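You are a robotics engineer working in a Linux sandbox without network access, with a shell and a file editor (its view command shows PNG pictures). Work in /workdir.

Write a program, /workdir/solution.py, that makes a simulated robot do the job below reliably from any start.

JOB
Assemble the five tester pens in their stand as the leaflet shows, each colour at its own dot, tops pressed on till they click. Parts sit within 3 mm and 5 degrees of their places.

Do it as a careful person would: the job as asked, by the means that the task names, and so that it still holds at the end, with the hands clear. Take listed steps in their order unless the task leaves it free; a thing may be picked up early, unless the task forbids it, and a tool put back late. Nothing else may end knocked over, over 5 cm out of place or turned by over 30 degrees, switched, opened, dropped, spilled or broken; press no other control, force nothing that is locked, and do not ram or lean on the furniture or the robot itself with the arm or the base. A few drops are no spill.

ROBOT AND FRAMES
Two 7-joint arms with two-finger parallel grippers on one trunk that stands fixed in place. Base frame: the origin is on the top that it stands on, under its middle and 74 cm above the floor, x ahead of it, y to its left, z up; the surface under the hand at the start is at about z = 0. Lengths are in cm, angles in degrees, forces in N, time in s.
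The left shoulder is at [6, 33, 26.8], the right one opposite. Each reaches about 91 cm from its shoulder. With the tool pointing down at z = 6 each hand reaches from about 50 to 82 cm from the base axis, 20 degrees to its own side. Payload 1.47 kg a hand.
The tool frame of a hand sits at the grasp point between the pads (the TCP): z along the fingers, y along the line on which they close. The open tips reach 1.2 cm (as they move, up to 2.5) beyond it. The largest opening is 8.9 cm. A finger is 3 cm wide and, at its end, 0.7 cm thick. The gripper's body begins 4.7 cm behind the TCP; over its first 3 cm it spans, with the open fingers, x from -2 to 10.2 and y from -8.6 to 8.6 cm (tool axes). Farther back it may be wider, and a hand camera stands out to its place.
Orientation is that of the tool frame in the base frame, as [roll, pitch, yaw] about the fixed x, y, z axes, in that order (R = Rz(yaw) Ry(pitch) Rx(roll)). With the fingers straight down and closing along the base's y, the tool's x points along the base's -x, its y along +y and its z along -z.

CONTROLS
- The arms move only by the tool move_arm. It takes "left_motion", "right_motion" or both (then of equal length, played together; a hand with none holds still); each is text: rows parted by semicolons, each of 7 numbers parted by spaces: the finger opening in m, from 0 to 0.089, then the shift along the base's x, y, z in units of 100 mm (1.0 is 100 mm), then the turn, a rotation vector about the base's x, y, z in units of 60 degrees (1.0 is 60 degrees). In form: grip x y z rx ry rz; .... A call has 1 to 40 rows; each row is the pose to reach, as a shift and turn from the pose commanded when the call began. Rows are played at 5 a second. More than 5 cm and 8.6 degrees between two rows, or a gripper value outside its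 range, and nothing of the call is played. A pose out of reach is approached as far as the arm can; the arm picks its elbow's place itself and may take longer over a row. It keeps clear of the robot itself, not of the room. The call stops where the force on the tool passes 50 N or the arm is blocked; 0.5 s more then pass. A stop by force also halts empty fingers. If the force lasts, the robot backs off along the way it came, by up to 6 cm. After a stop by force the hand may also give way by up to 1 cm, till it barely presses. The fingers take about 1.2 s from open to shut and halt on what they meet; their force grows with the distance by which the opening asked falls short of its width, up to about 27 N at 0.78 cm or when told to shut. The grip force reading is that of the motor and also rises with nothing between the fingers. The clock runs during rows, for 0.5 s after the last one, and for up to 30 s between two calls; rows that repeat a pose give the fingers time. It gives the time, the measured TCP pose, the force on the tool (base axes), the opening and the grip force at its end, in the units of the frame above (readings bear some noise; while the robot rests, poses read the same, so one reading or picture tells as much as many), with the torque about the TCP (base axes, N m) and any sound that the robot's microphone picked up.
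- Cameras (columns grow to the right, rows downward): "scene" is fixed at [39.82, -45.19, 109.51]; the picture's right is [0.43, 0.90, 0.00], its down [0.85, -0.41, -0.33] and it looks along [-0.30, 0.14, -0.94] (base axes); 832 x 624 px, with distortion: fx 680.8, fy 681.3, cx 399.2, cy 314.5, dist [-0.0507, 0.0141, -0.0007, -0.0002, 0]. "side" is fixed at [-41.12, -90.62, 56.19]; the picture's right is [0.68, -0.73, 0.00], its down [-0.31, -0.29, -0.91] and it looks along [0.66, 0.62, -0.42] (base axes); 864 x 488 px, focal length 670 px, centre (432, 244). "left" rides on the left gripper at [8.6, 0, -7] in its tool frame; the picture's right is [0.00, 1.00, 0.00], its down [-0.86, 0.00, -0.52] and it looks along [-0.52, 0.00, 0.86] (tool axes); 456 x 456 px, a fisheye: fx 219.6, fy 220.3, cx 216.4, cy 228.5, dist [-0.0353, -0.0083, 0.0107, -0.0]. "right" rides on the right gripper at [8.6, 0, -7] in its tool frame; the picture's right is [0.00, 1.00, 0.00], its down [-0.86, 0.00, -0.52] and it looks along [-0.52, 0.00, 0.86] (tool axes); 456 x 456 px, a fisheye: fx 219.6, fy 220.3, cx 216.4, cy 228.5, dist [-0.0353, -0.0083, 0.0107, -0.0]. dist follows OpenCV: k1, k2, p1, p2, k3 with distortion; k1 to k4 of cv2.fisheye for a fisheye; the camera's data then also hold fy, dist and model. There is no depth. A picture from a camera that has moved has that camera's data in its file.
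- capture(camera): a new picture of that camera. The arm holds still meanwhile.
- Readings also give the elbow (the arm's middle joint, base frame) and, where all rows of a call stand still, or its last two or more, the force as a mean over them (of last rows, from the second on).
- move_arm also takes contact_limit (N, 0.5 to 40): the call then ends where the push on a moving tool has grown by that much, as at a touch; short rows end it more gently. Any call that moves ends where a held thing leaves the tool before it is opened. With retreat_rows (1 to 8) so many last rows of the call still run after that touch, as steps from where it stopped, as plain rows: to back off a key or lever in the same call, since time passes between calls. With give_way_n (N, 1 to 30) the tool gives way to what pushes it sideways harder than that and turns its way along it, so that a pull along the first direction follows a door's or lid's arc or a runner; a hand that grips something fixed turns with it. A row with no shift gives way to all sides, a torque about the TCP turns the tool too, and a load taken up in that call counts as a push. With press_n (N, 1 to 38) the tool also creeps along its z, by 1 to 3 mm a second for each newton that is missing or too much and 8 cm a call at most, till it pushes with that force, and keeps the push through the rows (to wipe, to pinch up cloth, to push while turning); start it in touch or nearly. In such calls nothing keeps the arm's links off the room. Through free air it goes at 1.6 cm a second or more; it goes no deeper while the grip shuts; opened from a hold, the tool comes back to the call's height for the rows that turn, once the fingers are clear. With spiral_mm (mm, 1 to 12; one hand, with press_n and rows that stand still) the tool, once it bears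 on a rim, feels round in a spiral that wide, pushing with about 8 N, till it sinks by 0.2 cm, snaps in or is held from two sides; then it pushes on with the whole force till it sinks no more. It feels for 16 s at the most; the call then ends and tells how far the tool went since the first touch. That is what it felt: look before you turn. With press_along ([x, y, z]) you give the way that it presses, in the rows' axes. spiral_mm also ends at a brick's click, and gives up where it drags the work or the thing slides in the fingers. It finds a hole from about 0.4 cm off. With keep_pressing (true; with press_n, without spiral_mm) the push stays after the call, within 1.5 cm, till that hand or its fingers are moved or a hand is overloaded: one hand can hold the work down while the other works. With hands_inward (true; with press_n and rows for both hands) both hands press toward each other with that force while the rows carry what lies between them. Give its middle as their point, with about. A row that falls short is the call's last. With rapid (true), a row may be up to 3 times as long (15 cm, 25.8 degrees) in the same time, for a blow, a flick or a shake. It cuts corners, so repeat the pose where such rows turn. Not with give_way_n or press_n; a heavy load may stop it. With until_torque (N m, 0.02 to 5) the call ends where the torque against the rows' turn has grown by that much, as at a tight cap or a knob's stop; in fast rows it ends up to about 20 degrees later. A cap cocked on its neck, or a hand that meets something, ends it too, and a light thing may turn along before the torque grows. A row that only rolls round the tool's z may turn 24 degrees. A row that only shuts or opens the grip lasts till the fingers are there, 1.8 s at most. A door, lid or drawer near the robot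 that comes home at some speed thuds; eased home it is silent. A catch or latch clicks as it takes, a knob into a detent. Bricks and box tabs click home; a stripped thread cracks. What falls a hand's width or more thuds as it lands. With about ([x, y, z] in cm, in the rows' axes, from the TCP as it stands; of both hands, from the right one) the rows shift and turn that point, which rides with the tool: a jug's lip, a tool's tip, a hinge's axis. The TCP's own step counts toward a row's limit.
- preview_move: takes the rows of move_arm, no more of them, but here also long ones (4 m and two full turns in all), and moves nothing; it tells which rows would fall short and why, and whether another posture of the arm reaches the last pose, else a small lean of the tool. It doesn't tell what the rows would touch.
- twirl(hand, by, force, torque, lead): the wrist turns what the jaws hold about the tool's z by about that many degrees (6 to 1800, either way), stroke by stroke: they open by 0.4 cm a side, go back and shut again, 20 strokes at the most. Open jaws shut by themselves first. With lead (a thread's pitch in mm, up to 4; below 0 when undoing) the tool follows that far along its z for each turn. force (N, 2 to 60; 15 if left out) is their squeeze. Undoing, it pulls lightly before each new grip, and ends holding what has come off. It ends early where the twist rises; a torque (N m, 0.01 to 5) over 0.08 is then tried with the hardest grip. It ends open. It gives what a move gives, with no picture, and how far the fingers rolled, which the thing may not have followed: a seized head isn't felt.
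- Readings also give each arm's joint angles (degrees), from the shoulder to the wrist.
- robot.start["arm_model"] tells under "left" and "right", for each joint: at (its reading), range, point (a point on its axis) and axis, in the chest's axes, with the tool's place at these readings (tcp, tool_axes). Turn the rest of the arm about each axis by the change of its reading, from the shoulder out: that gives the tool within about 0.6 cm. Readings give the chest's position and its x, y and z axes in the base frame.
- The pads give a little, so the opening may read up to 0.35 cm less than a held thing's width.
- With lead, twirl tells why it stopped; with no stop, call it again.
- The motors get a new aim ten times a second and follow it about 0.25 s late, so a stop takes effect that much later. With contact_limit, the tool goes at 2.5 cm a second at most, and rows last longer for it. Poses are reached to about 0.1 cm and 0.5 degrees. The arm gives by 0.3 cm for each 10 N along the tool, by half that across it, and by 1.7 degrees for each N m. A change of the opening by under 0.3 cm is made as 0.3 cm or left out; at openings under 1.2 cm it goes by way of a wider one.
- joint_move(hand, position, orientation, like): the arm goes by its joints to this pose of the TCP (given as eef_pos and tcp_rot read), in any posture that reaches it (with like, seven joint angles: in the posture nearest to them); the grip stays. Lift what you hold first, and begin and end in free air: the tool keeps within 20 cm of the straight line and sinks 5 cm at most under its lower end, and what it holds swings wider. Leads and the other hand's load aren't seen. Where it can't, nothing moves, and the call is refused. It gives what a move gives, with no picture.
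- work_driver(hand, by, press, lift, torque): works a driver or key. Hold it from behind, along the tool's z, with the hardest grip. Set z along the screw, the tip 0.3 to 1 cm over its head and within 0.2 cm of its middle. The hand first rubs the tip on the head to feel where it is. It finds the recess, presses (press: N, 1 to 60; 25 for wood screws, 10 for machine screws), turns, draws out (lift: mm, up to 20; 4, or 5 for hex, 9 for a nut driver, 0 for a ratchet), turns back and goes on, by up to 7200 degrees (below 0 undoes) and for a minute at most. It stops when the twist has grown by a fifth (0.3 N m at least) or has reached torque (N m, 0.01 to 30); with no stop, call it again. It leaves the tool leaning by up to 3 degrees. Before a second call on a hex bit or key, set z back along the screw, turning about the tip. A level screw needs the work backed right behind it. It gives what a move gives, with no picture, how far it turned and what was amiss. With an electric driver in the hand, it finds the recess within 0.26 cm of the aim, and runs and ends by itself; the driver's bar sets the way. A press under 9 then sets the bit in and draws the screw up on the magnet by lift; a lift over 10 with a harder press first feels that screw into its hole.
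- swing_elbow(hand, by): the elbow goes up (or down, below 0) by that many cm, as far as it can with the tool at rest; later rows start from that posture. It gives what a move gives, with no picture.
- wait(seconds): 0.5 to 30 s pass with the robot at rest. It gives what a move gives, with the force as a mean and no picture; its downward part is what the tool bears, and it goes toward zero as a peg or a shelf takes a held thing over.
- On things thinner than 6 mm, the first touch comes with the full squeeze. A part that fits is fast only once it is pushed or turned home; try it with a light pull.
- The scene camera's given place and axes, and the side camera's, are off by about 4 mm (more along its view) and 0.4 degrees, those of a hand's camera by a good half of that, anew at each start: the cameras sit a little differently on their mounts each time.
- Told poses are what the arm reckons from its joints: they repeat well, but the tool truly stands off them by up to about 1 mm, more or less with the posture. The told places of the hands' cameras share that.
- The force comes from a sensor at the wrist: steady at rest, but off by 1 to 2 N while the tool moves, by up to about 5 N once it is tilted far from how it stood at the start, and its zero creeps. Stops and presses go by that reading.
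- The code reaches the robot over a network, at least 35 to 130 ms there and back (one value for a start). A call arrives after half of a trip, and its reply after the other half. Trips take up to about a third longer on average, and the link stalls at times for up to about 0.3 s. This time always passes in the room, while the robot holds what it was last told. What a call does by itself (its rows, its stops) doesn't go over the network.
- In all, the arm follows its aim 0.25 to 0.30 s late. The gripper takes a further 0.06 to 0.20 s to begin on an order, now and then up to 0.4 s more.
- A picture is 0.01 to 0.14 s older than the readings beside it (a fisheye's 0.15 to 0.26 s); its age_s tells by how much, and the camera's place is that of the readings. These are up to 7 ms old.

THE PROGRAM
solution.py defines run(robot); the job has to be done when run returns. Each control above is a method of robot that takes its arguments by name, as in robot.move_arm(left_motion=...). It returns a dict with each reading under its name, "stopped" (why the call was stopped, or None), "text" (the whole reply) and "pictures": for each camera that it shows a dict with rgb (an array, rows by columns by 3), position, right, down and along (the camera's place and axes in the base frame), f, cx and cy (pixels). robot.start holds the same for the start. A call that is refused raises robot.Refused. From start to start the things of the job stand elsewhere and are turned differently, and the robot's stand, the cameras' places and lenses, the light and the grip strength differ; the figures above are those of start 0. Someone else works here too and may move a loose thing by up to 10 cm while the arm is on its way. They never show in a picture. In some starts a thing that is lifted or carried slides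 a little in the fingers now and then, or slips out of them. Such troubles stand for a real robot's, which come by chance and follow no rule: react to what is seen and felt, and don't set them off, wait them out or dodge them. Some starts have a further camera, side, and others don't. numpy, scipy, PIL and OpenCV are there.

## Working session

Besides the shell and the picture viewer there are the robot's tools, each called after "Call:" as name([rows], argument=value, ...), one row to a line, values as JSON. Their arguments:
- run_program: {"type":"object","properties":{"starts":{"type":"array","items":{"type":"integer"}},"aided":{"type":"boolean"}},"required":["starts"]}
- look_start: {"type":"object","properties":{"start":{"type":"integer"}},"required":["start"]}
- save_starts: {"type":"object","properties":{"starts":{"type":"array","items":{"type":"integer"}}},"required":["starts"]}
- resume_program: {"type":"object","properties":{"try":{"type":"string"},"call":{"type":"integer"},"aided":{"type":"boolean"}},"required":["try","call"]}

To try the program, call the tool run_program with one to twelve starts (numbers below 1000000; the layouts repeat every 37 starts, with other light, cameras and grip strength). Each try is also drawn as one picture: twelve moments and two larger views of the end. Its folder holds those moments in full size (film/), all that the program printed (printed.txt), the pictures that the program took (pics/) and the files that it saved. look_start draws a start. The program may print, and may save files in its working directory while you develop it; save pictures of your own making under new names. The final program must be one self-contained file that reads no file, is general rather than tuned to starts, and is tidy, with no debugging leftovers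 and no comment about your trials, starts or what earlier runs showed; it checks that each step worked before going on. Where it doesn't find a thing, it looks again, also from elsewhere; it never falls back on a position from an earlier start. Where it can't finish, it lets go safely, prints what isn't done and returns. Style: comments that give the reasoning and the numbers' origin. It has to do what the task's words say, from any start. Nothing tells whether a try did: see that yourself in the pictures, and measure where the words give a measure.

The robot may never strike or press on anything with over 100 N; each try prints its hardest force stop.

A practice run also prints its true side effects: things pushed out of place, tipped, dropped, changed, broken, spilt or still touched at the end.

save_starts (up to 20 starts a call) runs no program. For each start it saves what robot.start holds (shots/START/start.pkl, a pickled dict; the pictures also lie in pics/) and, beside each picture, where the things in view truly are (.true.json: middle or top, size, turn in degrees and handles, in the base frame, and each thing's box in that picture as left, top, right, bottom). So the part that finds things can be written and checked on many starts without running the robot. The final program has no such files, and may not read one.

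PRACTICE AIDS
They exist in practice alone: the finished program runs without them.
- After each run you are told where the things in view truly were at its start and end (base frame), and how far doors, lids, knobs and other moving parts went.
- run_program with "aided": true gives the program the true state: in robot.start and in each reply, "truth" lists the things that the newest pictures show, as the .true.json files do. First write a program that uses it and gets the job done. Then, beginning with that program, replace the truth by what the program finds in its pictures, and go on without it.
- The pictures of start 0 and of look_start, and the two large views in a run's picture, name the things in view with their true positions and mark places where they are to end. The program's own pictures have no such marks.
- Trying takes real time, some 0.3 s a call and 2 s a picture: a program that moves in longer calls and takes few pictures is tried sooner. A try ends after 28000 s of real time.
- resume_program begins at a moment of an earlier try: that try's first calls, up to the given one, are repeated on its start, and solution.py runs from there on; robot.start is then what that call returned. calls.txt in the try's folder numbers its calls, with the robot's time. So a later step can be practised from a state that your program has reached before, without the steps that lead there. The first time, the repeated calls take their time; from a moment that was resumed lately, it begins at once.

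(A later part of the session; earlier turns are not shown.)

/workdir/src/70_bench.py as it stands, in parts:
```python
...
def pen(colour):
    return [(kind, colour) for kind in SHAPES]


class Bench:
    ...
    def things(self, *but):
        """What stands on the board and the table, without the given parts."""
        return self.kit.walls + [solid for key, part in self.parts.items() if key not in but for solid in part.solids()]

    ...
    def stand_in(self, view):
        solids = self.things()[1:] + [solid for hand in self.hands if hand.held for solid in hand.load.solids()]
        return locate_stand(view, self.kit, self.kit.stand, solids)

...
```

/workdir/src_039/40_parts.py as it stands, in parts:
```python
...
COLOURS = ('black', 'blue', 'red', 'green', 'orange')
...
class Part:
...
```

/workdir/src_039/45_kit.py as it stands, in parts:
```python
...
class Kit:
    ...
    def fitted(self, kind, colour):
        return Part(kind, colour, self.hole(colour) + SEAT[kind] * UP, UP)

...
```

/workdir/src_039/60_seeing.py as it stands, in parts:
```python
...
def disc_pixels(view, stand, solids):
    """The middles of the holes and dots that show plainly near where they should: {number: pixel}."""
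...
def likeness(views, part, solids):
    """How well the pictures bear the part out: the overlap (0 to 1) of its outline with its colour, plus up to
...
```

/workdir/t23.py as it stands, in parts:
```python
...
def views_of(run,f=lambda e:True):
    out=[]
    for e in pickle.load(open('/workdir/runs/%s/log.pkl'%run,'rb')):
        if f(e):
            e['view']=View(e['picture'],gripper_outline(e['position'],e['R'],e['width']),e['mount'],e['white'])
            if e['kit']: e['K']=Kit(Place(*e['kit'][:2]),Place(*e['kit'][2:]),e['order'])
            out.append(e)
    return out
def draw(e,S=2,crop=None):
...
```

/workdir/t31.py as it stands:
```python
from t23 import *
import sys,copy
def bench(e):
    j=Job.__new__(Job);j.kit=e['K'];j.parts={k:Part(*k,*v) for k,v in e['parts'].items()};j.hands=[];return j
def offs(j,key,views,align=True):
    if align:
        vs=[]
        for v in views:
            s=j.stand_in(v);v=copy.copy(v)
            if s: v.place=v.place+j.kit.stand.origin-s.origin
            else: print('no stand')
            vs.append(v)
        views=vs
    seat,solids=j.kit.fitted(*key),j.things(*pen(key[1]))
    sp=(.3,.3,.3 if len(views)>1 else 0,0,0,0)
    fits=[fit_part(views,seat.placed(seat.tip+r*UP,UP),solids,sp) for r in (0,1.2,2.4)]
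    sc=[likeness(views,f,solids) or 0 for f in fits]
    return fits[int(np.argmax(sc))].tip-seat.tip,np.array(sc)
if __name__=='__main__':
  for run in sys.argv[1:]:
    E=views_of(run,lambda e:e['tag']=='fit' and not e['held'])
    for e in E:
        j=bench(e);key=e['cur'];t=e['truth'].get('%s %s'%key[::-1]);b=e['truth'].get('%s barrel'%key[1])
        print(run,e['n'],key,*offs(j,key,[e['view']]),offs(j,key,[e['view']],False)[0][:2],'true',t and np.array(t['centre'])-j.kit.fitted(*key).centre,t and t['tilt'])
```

Call:
resume_program(try="039_start1", call=477, aided=true)

```text
start 1: the program ran to its end; ended at 1047 s after 149 calls; force stops 0; side effects: none; picture: runs/043_start1/film.png
truly, at the start (base frame, cm): black pen barrel middle [31.9, 17.4, 2.7], turned -90.0 degrees; bare black refill middle [35.5, -26.4, 6.6], turned -90.0 degrees; blue pen barrel middle [31.9, 30.0, 2.7], turned -90.0 degrees; bare blue refill middle [35.5, -38.8, 6.6], turned -90.0 degrees; red pen barrel middle [31.9, 21.6, 2.7], turned -90.0 degrees; bare red refill middle [35.5, -30.4, 6.6], turned -90.0 degrees; green pen barrel middle [31.9, 13.2, 2.7], turned -90.0 degrees; bare green refill middle [35.5, -22.2, 6.6], turned -90.0 degrees; orange pen barrel middle [31.9, 25.8, 2.7], turned -90.0 degrees; bare orange refill middle [35.5, -34.7, 6.6], turned -90.0 degrees; black pen top middle [27.6, -30.5, 3.5], turned -90.0 degrees; blue pen top middle [31.9, -32.9, 1.5], turned 69.0 degrees; red pen top middle [24.6, -39.7, 1.5], turned -24.0 degrees; green pen top middle [27.6, -22.1, 3.5], turned -90.0 degrees; orange pen top middle [27.6, -26.3, 3.5], turned -90.0 degrees; tester pen leaflet middle [57.9, 4.9, 13.3], turned -85.0 degrees
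truly, at the end (base frame, cm): black pen barrel middle [31.5, 3.9, 7.4], turned 156.0 degrees; bare black refill middle [31.5, 4.0, 6.9], turned -105.0 degrees; blue pen barrel middle [31.5, -0.4, 7.4], turned -107.0 degrees; bare blue refill middle [31.5, -0.4, 6.9], turned -9.0 degrees; red pen barrel middle [31.6, -4.5, 7.4], turned -113.0 degrees; bare red refill middle [31.6, -4.5, 6.9], turned -56.0 degrees; green pen barrel middle [31.7, -8.8, 7.4], turned -113.0 degrees; bare green refill middle [31.7, -8.8, 6.9], turned -80.0 degrees; orange pen barrel middle [31.6, -12.9, 7.4], turned -161.0 degrees; bare orange refill middle [31.6, -13.0, 6.9], turned -57.0 degrees; black pen top middle [31.6, 4.0, 14.3], turned -120.0 degrees; blue pen top middle [18.6, -20.6, 0.6], turned -151.0 degrees; red pen top middle [24.6, -39.7, 1.5], turned -24.0 degrees; green pen top middle [31.7, -8.8, 14.3], turned -45.0 degrees; orange pen top middle [31.6, -12.9, 14.3], turned -60.0 degrees
(45, 2.3, 0.55) none [ 18.33 -20.5    0.65]
#481 take top blue r [38.   2.3 -1. ] c0.3/6 op 2.3 [ 0.07  0.   -0.05] tilt 90
(38, 2.3, 0.55) OK w 1.25 held off [-0.01  0.01 -0.01] 90
(45, 2.3, 0.55) none [ 18.49 -20.46   0.65]
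#504 take top blue r [38.   2.3 -1. ] c0.3/3 op 2.3 [-0.09 -0.04 -0.05] tilt 90
(38, 2.3, 0.55) OK w 1.25 held off [-0.04  0.02  0.06] 90
(45, 1.9, 0.55) none [ 18.47 -20.49   0.65]
#524 take top blue r [38.  2. -1.] c0.3/3 op 2.3 [ 0.03 -0.   -0.05] tilt 90
(38, 2.0, 0.55) OK w 1.25 held off [-0.02 -0.02 -0.01] 90
(45, 2.6, 0.55) none [ 18.54 -20.52   0.65]
#543 take top blue r [38.   2.6 -1. ] c0.3/4 op 2.3 [-0.04  0.02 -0.05] tilt 90
(38, 2.6, 0.55) OK w 1.25 held off [ 0.02 -0.02  0.08] 90
#562 take top blue r [30.   2.5 -1. ] c0.2/2 op 2.3 [-0.03 -0.01 -0.05] tilt 90
(30, 2.5, 0.45) OK w 1.25 held off [ 0.02  0.01 -0.02] 90
#581 take top blue r [30.   2.1 -1. ] c0.3/2 op 2.3 [ 0.02 -0.   -0.05] tilt 90
(30, 2.1, 0.55) OK w 1.25 held off [ 0.02 -0.03 -0.06] 90
#601 take top blue l [22.   2.8 -1. ] c0.2/3 op 2.3 [-0.02 -0.   -0.05] tilt 90
(22, 2.8, 0.45) OK w 1.25 held off [ 0.04 -0.08  0.05] 90
(45, 1.9, 0.45) none [ 18.51 -20.57   0.65]
END missing [('top', 'black'), ('top', 'blue'), ('top', 'red'), ('top', 'green'), ('top', 'orange')] n 626 cpu 6
```

```bash
cd /workdir && grep -A1 "take top" runs/038_start7/printed.txt | grep -v '^--' | sed -n 1,24p | cut -c1-130; python3 - <<'P'
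from t23 import *
E=views_of('038_start7',lambda e:e['tag']=='glance' and 520<=e['n']<=760)
for e in E:
    t=e['truth'].get('%s top'%e['cur'][1]);print(e['n'],e['cur'],t and (t['centre'],t['yaw'],t['tilt']),Part(*e['cur'],*e['parts'][e['cur']]).centre,e['K'].board.origin,'%.1f'%e['K'].board.yaw)
P
```

```text
#514 take top blue r [45.   2.3  1. ] c0.8/5 op 2.3 [ 0.21  0.36 -4.27] tilt 90
  #515 move r [39.19, -24.07, 78.31] F [2.2, 0.1, 5.3] w 2.29 ["right joints allow a turn about the tool's z of: [130.0, -210.0]"]
#526 take top red l [45.   2.3 -1. ] c0.8/5 op 2.3 [ 0.04 -0.11 -4.27] tilt 90
  #527 move l [39.23, 24.13, 78.25] F [1.6, -0.4, -0.3] w 2.18 ["left joints allow a turn about the tool's z of: [210.0, -210.0]"]
#545 take top blue r [45.   2.3 -1. ] c0.8/6 op 2.3 [ 0.11  0.34 -4.27] tilt 90
  #552 GLANCE blue top [-0.11 -0.04  0.  ] [ 0.22  0.37 -4.27] tilt 90
#564 take top red r [38.   2.3 -1. ] c0.5/4 op 2.3 [-0.05  0.45 -4.27] tilt 90
  #567 GLANCE red top [-0.11  0.1   0.  ] [ 0.06  0.35 -4.27] tilt 90
#579 take top blue r [45.   2.3  1. ] c0.8/5 op 2.3 [ 0.17  0.43 -4.27] tilt 90
  #583 GLANCE blue top None [ 0.17  0.43 -4.27] tilt 90
#595 take top red r [38.   2.3 -1. ] c0.5/5 op 2.3 [ 0.04  0.4  -4.27] tilt 90
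  #598 GLANCE red top [-0.03  0.14  0.  ] [ 0.07  0.26 -4.27] tilt 90
#609 take top blue r [45.   2.3 -1. ] c0.8/5 op 2.3 [ 0.2   0.46 -4.27] tilt 90
  #612 GLANCE blue top [-0.01 -0.02  0.  ] [ 0.21  0.48 -4.27] tilt 90
#623 take top red r [38.   2.3  1. ] c0.5/5 op 2.3 [ 0.05  0.43 -4.27] tilt 90
  #627 GLANCE red top None [ 0.05  0.43 -4.27] tilt 90
#640 take top blue r [45.   2.3  1. ] c0.8/7 op 2.3 [ 0.15  0.49 -4.27] tilt 90
  #644 GLANCE blue top None [ 0.15  0.49 -4.27] tilt 90
#656 take top red r [38.   2.3 -1. ] c0.5/7 op 2.3 [ 0.04  0.41 -4.27] tilt 90
  #659 GLANCE red top [-0.01  0.14  0.  ] [ 0.06  0.27 -4.27] tilt 90
#671 take top blue r [45.   2.3 -1. ] c0.8/7 op 2.3 [ 0.18  0.47 -4.27] tilt 90
  #674 GLANCE blue top [-0.02 -0.01  0.  ] [ 0.2   0.48 -4.27] tilt 90
#685 take top red r [45.   2.3  1. ] c0.8/7 op 2.3 [ 0.07  0.43 -4.27] tilt 90
  #689 GLANCE red top None [ 0.07  0.43 -4.27] tilt 90
521 ('top', 'blue') ([25.9, -40.5, 1.5], 169.0, 90) [ 25.69 -40.86   5.77] [21.91 -9.12  0.92] -1.0
534 ('top', 'red') ([25.3, -44.6, 1.5], 179.0, 90) [ 25.26 -44.49   5.77] [21.91 -9.12  0.92] -1.0
552 ('top', 'blue') ([25.9, -40.5, 1.5], 169.0, 90) [ 25.79 -40.84   5.77] [21.91 -9.12  0.92] -1.0
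567 ('top', 'red') ([25.3, -44.6, 1.5], 179.0, 90) [ 25.35 -45.05   5.77] [21.91 -9.12  0.92] -1.0
583 ('top', 'blue') ([25.9, -40.5, 1.5], 169.0, 90) [ 25.73 -40.93   5.77] [21.91 -9.12  0.92] -1.0
598 ('top', 'red') ([25.3, -44.6, 1.5], 179.0, 90) [ 25.26 -45.     5.77] [21.91 -9.12  0.92] -1.0
612 ('top', 'blue') ([25.9, -40.5, 1.5], 169.0, 90) [ 25.7  -40.96   5.77] [21.91 -9.12  0.92] -1.0
627 ('top', 'red') ([25.3, -44.6, 1.5], 179.0, 90) [ 25.25 -45.03   5.77] [21.91 -9.12  0.92] -1.0
644 ('top', 'blue') ([25.9, -40.5, 1.5], 169.0, 90) [ 25.75 -40.99   5.77] [21.91 -9.12  0.92] -1.0
659 ('top', 'red') ([25.3, -44.6, 1.5], 179.0, 90) [ 25.26 -45.01   5.77] [21.91 -9.12  0.92] -1.0
674 ('top', 'blue') ([25.9, -40.5, 1.5], 169.0, 90) [ 25.72 -40.97   5.77] [21.91 -9.12  0.92] -1.0
689 ('top', 'red') ([25.3, -44.6, 1.5], 179.0, 90) [ 25.23 -45.03   5.77] [21.91 -9.12  0.92] -1.0
704 ('top', 'blue') ([25.9, -40.5, 1.5], 169.0, 90) [ 25.75 -40.9    5.77] [21.91 -9.12  0.92] -1.0
718 ('top', 'red') ([25.3, -44.6, 1.5], 179.0, 90) [ 25.21 -45.     5.77] [21.91 -9.12  0.92] -1.0
736 ('top', 'blue') ([25.9, -40.5, 1.5], 169.0, 90) [ 25.7  -41.01   5.77] [21.91 -9.12  0.92] -1.0
749 ('top', 'red') ([25.3, -44.6, 1.5], 179.0, 90) [ 25.21 -45.03   5.77] [21.91 -9.12  0.92] -1.0
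760 ('top', 'orange') ([17.8, -32.1, 1.5], 180.0, 90) [ 17.83 -31.96   3.17] [21.91 -9.12  0.92] -1.0
```

```bash
cd /workdir && sed -n '838,842p' runs/039_start3/calls.txt | cut -c1-200; cat > exp.py <<'P'
def run(robot):
    def show(tag):
        r=robot.capture(camera='left');t=[t for t in r['truth'] if t['name']=='green pen top']
        print(tag,t and (t[0]['centre'],t[0]['yaw'],t[0]['tilt']))
    show('before')
    for w in (.019,.016,.013,.009,.004):
        r=robot.move_arm(left_motion=';'.join(['%f 0 0 0 0 0 0'%w]*3))
        print(w,r['left_width'],r['left_grasp_force'],r['left_force'],r['left_eef_pos']);show('')
P
cp exp.py solution.py
```

```text
838 1245.7 s capture
839 1249.0 s move_arm
840 1251.1 s move_arm
841 1253.2 s move_arm
842 1255.0 s move_arm
```

Call:
resume_program(try="039_start3", call=840, aided=true)

```text
start 3: the program ran to its end; ended at 1259 s after 11 calls; force stops 0; side effects: none; picture: runs/044_start3/film.png
truly, at the start (base frame, cm): black pen barrel middle [31.9, 7.4, 2.7], turned -90.0 degrees; bare black refill middle [35.5, -36.4, 6.6], turned -90.0 degrees; blue pen barrel middle [31.9, 20.0, 2.7], turned -90.0 degrees; bare blue refill middle [35.5, -48.8, 6.6], turned -90.0 degrees; red pen barrel middle [31.9, 11.6, 2.7], turned -90.0 degrees; bare red refill middle [35.5, -40.4, 6.6], turned -90.0 degrees; green pen barrel middle [31.9, 3.2, 2.7], turned -90.0 degrees; bare green refill middle [35.5, -32.2, 6.6], turned -90.0 degrees; orange pen barrel middle [31.9, 15.8, 2.7], turned -90.0 degrees; bare orange refill middle [35.5, -44.7, 6.6], turned -90.0 degrees; black pen top middle [31.0, -39.2, 1.5], turned -39.0 degrees; blue pen top middle [24.6, -49.4, 1.5], turned -28.0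 degrees; red pen top middle [27.8, -54.4, 0.8], turned -119.0 degrees; green pen top middle [25.1, -29.5, 1.5], turned 160.0 degrees; orange pen top middle [27.6, -36.3, 3.5], turned -90.0 degrees; sign post middle [19.8, -86.7, 7.0], turned -90.0 degrees
truly, at the end (base frame, cm): black pen barrel middle [31.7, -6.2, 7.4], turned -112.0 degrees; bare black refill middle [31.7, -6.2, 6.9], turned -34.0 degrees; blue pen barrel middle [31.7, -10.4, 7.4], turned -113.0 degrees; bare blue refill middle [31.7, -10.4, 6.9], turned -129.0 degrees; red pen barrel middle [31.7, -14.6, 7.4], turned -112.0 degrees; bare red refill middle [31.7, -14.6, 6.9], turned -34.0 degrees; green pen barrel middle [31.7, -18.7, 7.4], turned -112.0 degrees; bare green refill middle [31.7, -18.6, 6.9], turned -79.0 degrees; orange pen barrel middle [31.8, -22.9, 7.4], turned -112.0 degrees; bare orange refill middle [31.8, -22.9, 6.9], turned -59.0 degrees; black pen top middle [31.7, -6.2, 14.3], turned 131.0 degrees; blue pen top middle [31.7, -10.4, 14.3], turned 111.0 degrees; red pen top middle [31.7, -14.6, 14.3], turned -135.0 degrees; green pen top middle [14.2, -6.6, 0.6], turned -179.0 degrees; orange pen top middle [32.3, -22.9, 14.3], turned -90.0 degrees; pen tester stand middle [30.8, -14.5, 3.4], turned -90.0 degrees
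before ([14.2, -6.6, 0.6], -179.0, 90)
0.019 1.89 0.1 [0.4, -0.2, -0.3] [18.49, -13.73, 3.02]
 ([14.2, -6.6, 0.6], -179.0, 90)
0.016 1.6 0.0 [0.4, -0.2, -0.4] [18.48, -13.73, 3.02]
 ([14.2, -6.6, 0.6], -179.0, 90)
0.013 1.27 0.0 [0.2, -0.2, -0.2] [18.49, -13.73, 3.02]
 ([14.2, -6.6, 0.6], -179.0, 90)
0.009 0.81 0.1 [0.3, -0.1, -0.3] [18.49, -13.73, 3.02]
 ([14.2, -6.6, 0.6], -179.0, 90)
0.004 0.36 0.0 [0.2, -0.2, -0.3] [18.49, -13.73, 3.02]
 ([14.2, -6.6, 0.6], -179.0, 90)
```

```bash
cd /workdir && python3 - <<'P'
from t31 import *
E=views_of('040_start2',lambda e:640<=e['n']<=655)[-3:]+views_of('040_start5',lambda e:680<=e['n']<=695)[-3:]
for e in E:
    j=bench(e);s=j.stand_in(e['view']);print(e['n'],e['tag'],s and (s.origin-j.kit.stand.origin,s.yaw-j.kit.stand.yaw),len(disc_pixels(e['view'],j.kit.stand,j.things()[1:])))
j=bench(E[2])
for c in COLOURS:
    if c!='green': print(c,*offs(j,('barrel',c),[e['view'] for e in E[:3]]),[round(likeness([e['view']],j.kit.fitted('barrel',c),j.things(*pen(c))) or 0,2) for e in E[:3]])
cv2.imwrite('v/a.png',np.vstack([np.hstack([draw(e,2)[150:650,150:750] for e in E[k:k+3]]) for k in (0,3)]))
P
```

```text
649 look_at (array([ 0.02, -0.04,  0.  ]), np.float64(-0.5298259920403191)) 6
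652 look_at (array([ 0.08, -0.02,  0.  ]), np.float64(-0.5155275957806722)) 5
655 look_at (array([ 0.1 , -0.02,  0.  ]), np.float64(-0.3835580652124621)) 3
688 look_at (array([-0.  ,  0.08,  0.  ]), np.float64(0.4407276549536312)) 5
691 look_at (array([-0.03,  0.1 ,  0.  ]), np.float64(0.2758290161104924)) 5
695 look_at None 0
black [ 0.09 -0.09 -0.07] [0.64 0.48 0.31] [np.float64(0.61), np.float64(0.07), np.float64(0.37)]
blue [ 0.03 -0.02 -0.  ] [0.4  0.27 0.16] [np.float64(0.53), np.float64(0.0), np.float64(0.3)]
red [ 0.02 -0.01 -0.04] [0.31 0.21 0.14] [np.float64(0.55), np.float64(0.04), np.float64(0.19)]
orange [-0.02  0.   -0.03] [0.12 0.09 0.06] [np.float64(0.16), np.float64(0.06), np.float64(0.11)]
```

View /workdir/v/a.png

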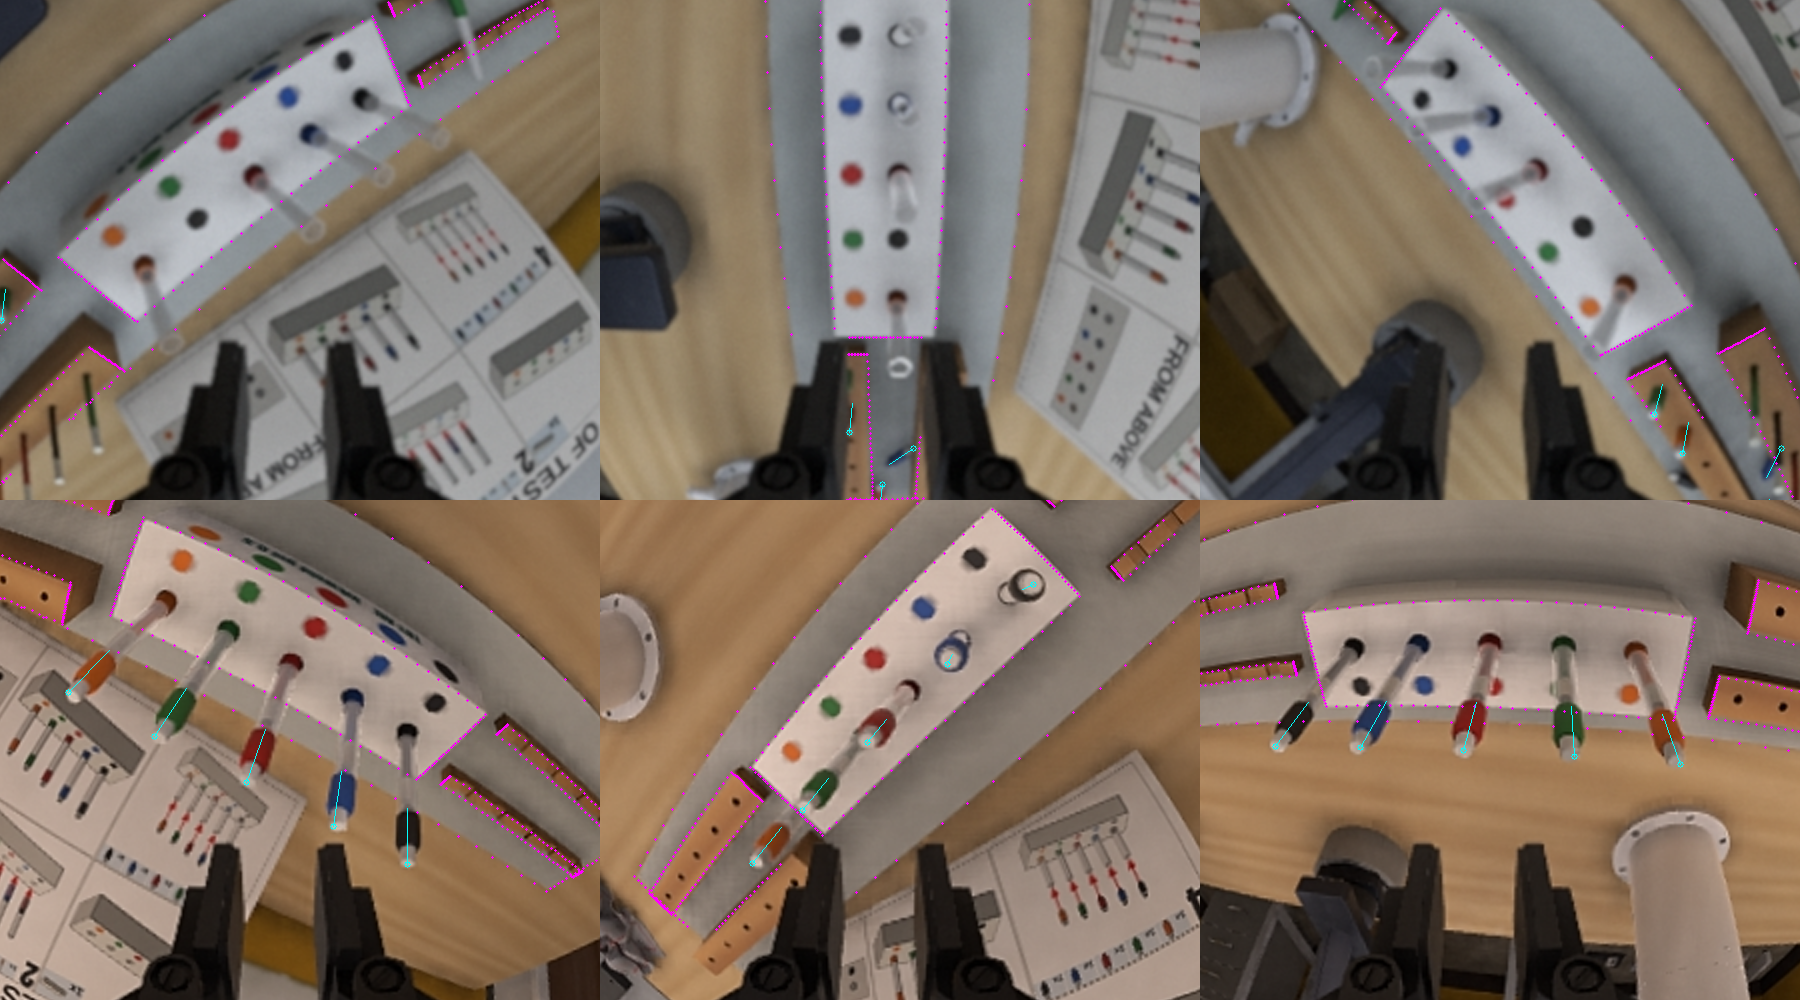

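```bash
cd /workdir && wc -l src/*.py && cat build.sh && cat src/00_head.py src/10_geometry.py src/20_body.py
```

```text
   10 src/00_head.py
  102 src/10_geometry.py
  132 src/20_body.py
  193 src/30_motion.py
   49 src/40_parts.py
   97 src/45_kit.py
  167 src/50_holds.py
  362 src/60_seeing.py
  242 src/70_bench.py
  226 src/80_handling.py
  219 src/85_job.py
    9 src/90_run.py
 1808 total
#!/bin/bash
# usage: build.sh [extra files...]
cd /workdir
python3 - "$@" <<'P'
import glob,sys
parts=[open(f).read().strip('\n') for f in sorted(glob.glob('src/*.py'))+sys.argv[1:]]
open('solution.py','w').write('\n\n\n'.join(parts)+'\n')
P
import collections
import functools
import itertools

import cv2
import numpy as np
from scipy import ndimage
from scipy.optimize import least_squares
from scipy.sparse.csgraph import dijkstra
from scipy.spatial.transform import Rotation
# ---------------------------------------------------------------- geometry

UP = np.array([0.0, 0.0, 1.0])


def unit(v):
    v = np.asarray(v, float)
    return v / np.maximum(np.linalg.norm(v, axis=-1, keepdims=True), 1e-12)


def turn(axis, degrees):
    return Rotation.from_rotvec(unit(axis) * np.radians(degrees)).as_matrix()


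def heading(degrees):
    return np.stack(np.broadcast_arrays(np.cos(np.radians(degrees)), np.sin(np.radians(degrees)), 0.0), -1)


def bearing(v):
    return np.degrees(np.arctan2(v[1], v[0]))


def tool_axes(z, x):
    """The tool's orientation with the fingers along z and the camera's side toward x."""
    z = unit(z)
    x = unit(np.asarray(x, float) - z * np.dot(x, z))
    return np.column_stack([x, np.cross(z, x), z])


def angle_between(Ra, Rb):
    return np.degrees(Rotation.from_matrix(Ra @ Rb.T).magnitude())


class Box:
    def __init__(self, centre, axes, size):
        self.centre, self.axes, self.half = np.asarray(centre, float), axes, np.asarray(size, float) / 2
        self.bound = np.linalg.norm(self.half)

    def distance(self, points):
        d = np.abs((points - self.centre) @ self.axes) - self.half
        outside = np.maximum(d, 0)
        return np.sqrt(np.einsum('...i,...i', outside, outside)) + np.minimum(d.max(-1), 0)

    def hides(self, points, eye):
        """Whether the box lies between the eye and each point."""
        start, ray = (eye - self.centre) @ self.axes, (points - eye) @ self.axes + 1e-9
        a, b = (-self.half - start) / ray, (self.half - start) / ray
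        enters, leaves = np.minimum(a, b).max(-1), np.maximum(a, b).min(-1)
        return (enters < leaves) & (enters < 1) & (leaves > 0)


class Rod:
    """A cylinder with flat ends from a to b."""

    def __init__(self, a, b, radius):
        a, b = np.asarray(a, float), np.asarray(b, float)
        self.centre, self.axis, self.radius = (a + b) / 2, unit(b - a), radius
        self.half = np.linalg.norm(b - a) / 2
        self.bound = self.half + radius

    def distance(self, points):
        d = points - self.centre
        s = d @ self.axis
        across = np.sqrt(np.maximum(np.einsum('...i,...i', d, d) - s * s, 0)) - self.radius
        along = np.abs(s) - self.half
        return np.hypot(np.maximum(across, 0), np.maximum(along, 0)) + np.minimum(np.maximum(across, along), 0)

    def hides(self, points, eye):
        axes = tool_axes(self.axis, eye - self.centre)
        return Box(self.centre, axes, 2 * np.array([self.radius, self.radius, self.half])).hides(points, eye)


class Place:
    """A level frame."""

    def __init__(self, origin, yaw):
        self.origin, self.yaw, self.axes = np.asarray(origin, float), yaw, turn(UP, yaw)

    def at(self, points):
        return self.origin + points @ self.axes.T

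    def box(self, centre, size):
        return Box(self.at(centre), self.axes, size)

    def moved(self, change):
        return Place(self.origin + change[:3], self.yaw + change[3])

    def grid(self, half_x, half_y, pitch):
        x, y = (np.arange(-round(half / pitch), round(half / pitch) + 1) * pitch for half in (half_x, half_y))
        return self.at(np.stack(np.broadcast_arrays(x[:, None], y, 0), -1))


def ramp(x, low, high):
    return np.clip((x - low) / (high - low), 0, 1)


def clearance(solids, points, radii):
    """The least gap between the solids and each set of balls (sets x balls x 3)."""
    gap = np.full(points.shape[:-1], 99.0)
    for solid in solids:
        gap = np.minimum(gap, solid.distance(points))
    return (gap - radii).min(-1)
# ---------------------------------------------------------------- the robot's body

# Balls that cover the right arm, fitted to its outline in the cameras; the left arm is its mirror image.
# Each row: link, place from the shoulder with all joints at zero, radius.
ARM_BALLS = np.array([
    (0, 0, 0, -24, 5.5), (0, 0, 0, -18, 4.8), (0, 0, 0, -12, 5.0),
    (1, 0, 0, -6, 5.2), (1, 0, -2.5, 0, 5.5), (1, 0, 3, 0, 5.5),
    (2, 0, 7.5, 0, 5.2), (2, 0, 7.5, 6, 4.8), (2, 0, 3.5, 12, 5.2), (2, 0, -2, 12, 5.2), (2, 0, 0, 17, 5.0),
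    (3, 0, 0, 22, 5.0), (3, 5.25, 2.5, 29.3, 5.0), (3, 5.25, -2.5, 29.3, 5.0),
    (4, 5.25, -7, 29.3, 4.6), (4, 2, -7.5, 34, 4.2), (4, -2.5, -7, 38, 4.5), (4, -2.5, 0, 38, 4.8),
    (4, -2.5, 0, 44, 4.6),
    (5, -2.5, 0, 49, 4.6), (5, -2.5, -4, 54, 3.6), (5, -2.5, -7, 58.5, 3.2), (5, -2.5, -6.5, 63.55, 4.2),
    (6, -2.5, -1, 63.55, 4.4), (6, -2.5, 4, 63.55, 4.4), (6, -10.1, 0, 61, 4.5), (6, -10.1, 0, 67, 4.3),
    (7, -10.1, 0, 72, 4.2)])
# The gripper's housing, its connector box, and the camera on its bracket (tool frame: x, y, z, radius).
PALM_BALLS = np.array([
    (0, 0, -6.7, 2.3), (0, 3.2, -6.7, 2.3), (0, -3.2, -6.7, 2.3), (0, 2.3, -10, 3.4), (0, -2.3, -10, 3.4),
    (0, 0, -13.5, 4.3), (-4.2, 1, -10, 2.3), (-4.2, -1, -10, 2.3), (6, 0, -11.3, 1.3), (9.3, 0, -8.2, 2.6)])
# One finger: x, distance outward from its pad, z from its tip, radius. It is 0.7 cm thick at the tip and
# 1.35 cm from 1.2 cm back. Bare points let the corners come within a millimetre of the work.
FINGER_POINTS = np.array(
    [(x, out, z, 0) for x in np.linspace(-1.5, 1.5, 7) for z, thick in ((0, 0.7), (-0.6, 0.85)) for out in (0, thick)]
    + [(x, out, z, 0) for x in np.linspace(-1.5, 1.5, 5) for out in (0, 1.35) for z in (-1.2, -2.1, -3.0, -3.9)])
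KNUCKLE_BALLS = np.array([(0.5, 0.9, -5.0, 1.05), (-0.5, 0.9, -5.0, 1.05), (0, 2.6, -5.6, 1.2), (0, 3.9, -6.8, 1.4)])
FINGER_BALLS = np.array([(x, 0.55, z, 0.95) for x in (-0.8, 0.8) for z in (-0.7, -2.1, -3.5)])
# The camera mast between the arms, with the bracket at its foot and the head on top.
MAST = [Box([1, 0, 6.5], np.eye(3), [19, 11, 13]), Rod([0, 0, 10], [-20, 0, 75], 2.5),
        Box([-14, 0, 78], np.eye(3), [16, 24, 14])]
# The room that the robot itself keeps free of its grippers around each arm's foot (from preview_move).
FEET = [Rod([6, y, -20], [6, y, top], radius) for y in (-33, 33) for top, radius in ((9.5, 8.0), (25, 7.2))]
CAMERA_PLACE = np.array([8.6, 0.0, -7.0])


def finger_reach(opening):
    """How far the tips stand beyond the TCP: they swing on 5.5 cm links, from 2.5 cm to 1.2 cm when open."""
    return np.sqrt(5.5 ** 2 - (opening / 2 - 0.9) ** 2) - 3.0


def both_fingers(shape, opening):
    """The points of both fingers in the tool frame, for one opening or for each of several."""
    one = shape + np.stack(np.broadcast_arrays(0, opening / 2, finger_reach(opening), 0), -1)[..., None, :]
    return np.concatenate([one, one * [1, -1, 1, 1]], -2)


def hand_balls(opening):
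    return np.vstack([PALM_BALLS, both_fingers(np.vstack([KNUCKLE_BALLS, FINGER_BALLS]), opening)])


def placed(points, positions, orientations):
    """Points of the tool frame in the base frame, for each of several tool poses."""
    return points[..., :3] @ np.swapaxes(orientations, -1, -2) + positions[..., None, :]


class Arm:
    """Kinematics of one arm, for many postures at once (rows of seven joint angles)."""

    def __init__(self, model, chest):
        R, t, points, axes = np.eye(3), np.zeros(3), [], []
        for axis, point, at in zip(model['axis'], model['point'], model['at']):
            points.append(R @ point + t)
            axes.append(R @ unit(axis))
            back = turn(axis, -at)
            R, t = R @ back, t + R @ (point - back @ point)
        self.points, self.axes = np.array(points) + chest, np.array(axes)
        self.tcp = R @ model['tcp'] + t + chest
        self.tool = Rotation.from_matrix(R @ np.transpose(model['tool_axes'])).as_matrix()
        self.low, self.high = np.transpose(model['range'])
        self.cross = np.array([np.cross(np.eye(3), axis) for axis in self.axes])
        self.mirror = np.sign(self.axes[0, 2])
        self.link = ARM_BALLS[:, 0].astype(int)
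        self.balls = self.points[0] + ARM_BALLS[:, 1:4] * [1, self.mirror, 1]

    def frames(self, q):
        q = np.radians(np.atleast_2d(q))[..., None, None]
        steps = np.eye(3) + np.sin(q) * self.cross + (1 - np.cos(q)) * (self.cross @ self.cross)
        R, t = np.empty((len(q), 8, 3, 3)), np.zeros((len(q), 8, 3))
        R[:, 0] = np.eye(3)
        for i, point in enumerate(self.points):
            R[:, i + 1] = R[:, i] @ steps[:, i]
            t[:, i + 1] = t[:, i] + R[:, i] @ point - R[:, i + 1] @ point
        return R, t

    def pose(self, q):
        R, t = self.frames(q)
        return R[:, 7] @ self.tcp + t[:, 7], R[:, 7] @ self.tool

    def jacobian(self, q):
        """Also the pose. A radian of turn is weighed as 20 cm, the length of the hand."""
        R, t = self.frames(q)
        position = R[:, 7] @ self.tcp + t[:, 7]
        axes = np.einsum('nkij,kj->nki', R[:, :7], self.axes)
        points = np.einsum('nkij,kj->nki', R[:, :7], self.points) + t[:, :7]
        J = np.concatenate([np.cross(axes, position[:, None] - points), 20 * axes], 2)
        return J, position, R[:, 7] @ self.tool

    def solve(self, positions, orientations, q, steps=30):
        """Damped least squares from the postures q. Gives the postures and which of them reach their pose."""
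        q = np.array(np.atleast_2d(q), float)
        for _ in range(steps):
            J, position, R = self.jacobian(q)
            twist = Rotation.from_matrix(orientations @ np.swapaxes(R, 1, 2)).as_rotvec()
            error = np.hstack([positions - position, 20 * twist])
            if np.abs(error).max() < 0.01:
                break
            step = np.degrees(J @ np.linalg.solve(np.swapaxes(J, 1, 2) @ J + np.eye(6), error[..., None]))[..., 0]
            step *= np.minimum(1, 25 / np.maximum(np.abs(step).max(1), 1e-9))[:, None]
            q = np.clip(q + step, self.low, self.high)
        return q, np.linalg.norm(error, axis=1) < 0.06

    def slack(self, q):
        """Degrees left to the nearest joint limit."""
        return np.minimum(q - self.low, self.high - q).min(-1)

    def agility(self, q):
        """The least speed of the tool per joint speed (cm a radian); it goes to zero at a singular posture."""
        J = self.jacobian(q)[0]
        return np.sqrt(np.maximum(np.linalg.eigvalsh(np.swapaxes(J, 1, 2) @ J)[:, 0], 0))

    def body(self, q, on_tool):
        """Centres and radii of the arm's balls, followed by those that ride on the tool."""
        R, t = self.frames(q)
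        arm = np.einsum('nkij,kj->nki', R[:, self.link], self.balls) + t[:, self.link]
        tool = placed(on_tool, R[:, 7] @ self.tcp + t[:, 7], R[:, 7] @ self.tool)
        return np.concatenate([arm, tool], 1), np.concatenate([ARM_BALLS[:, 4], on_tool[:, 3]])

    def own_gap(self, centres, radii):
        """The least gap between links of this arm that can fold against each other, beyond what the robot itself
        insists on: 0.7 cm at the hand and 2.2 cm at the forearm."""
        link = np.concatenate([self.link, np.full(len(radii) - len(self.link), 8)])
        i, j = np.nonzero((link[:, None] <= 2) & (link >= 5) | (link[:, None] <= 4) & (link == 8))
        least = radii[i] + radii[j] + np.where(link[j] == 8, 0.7, 2.2)
        return (np.linalg.norm(centres[:, i] - centres[:, j], axis=-1) - least).min(-1)
```

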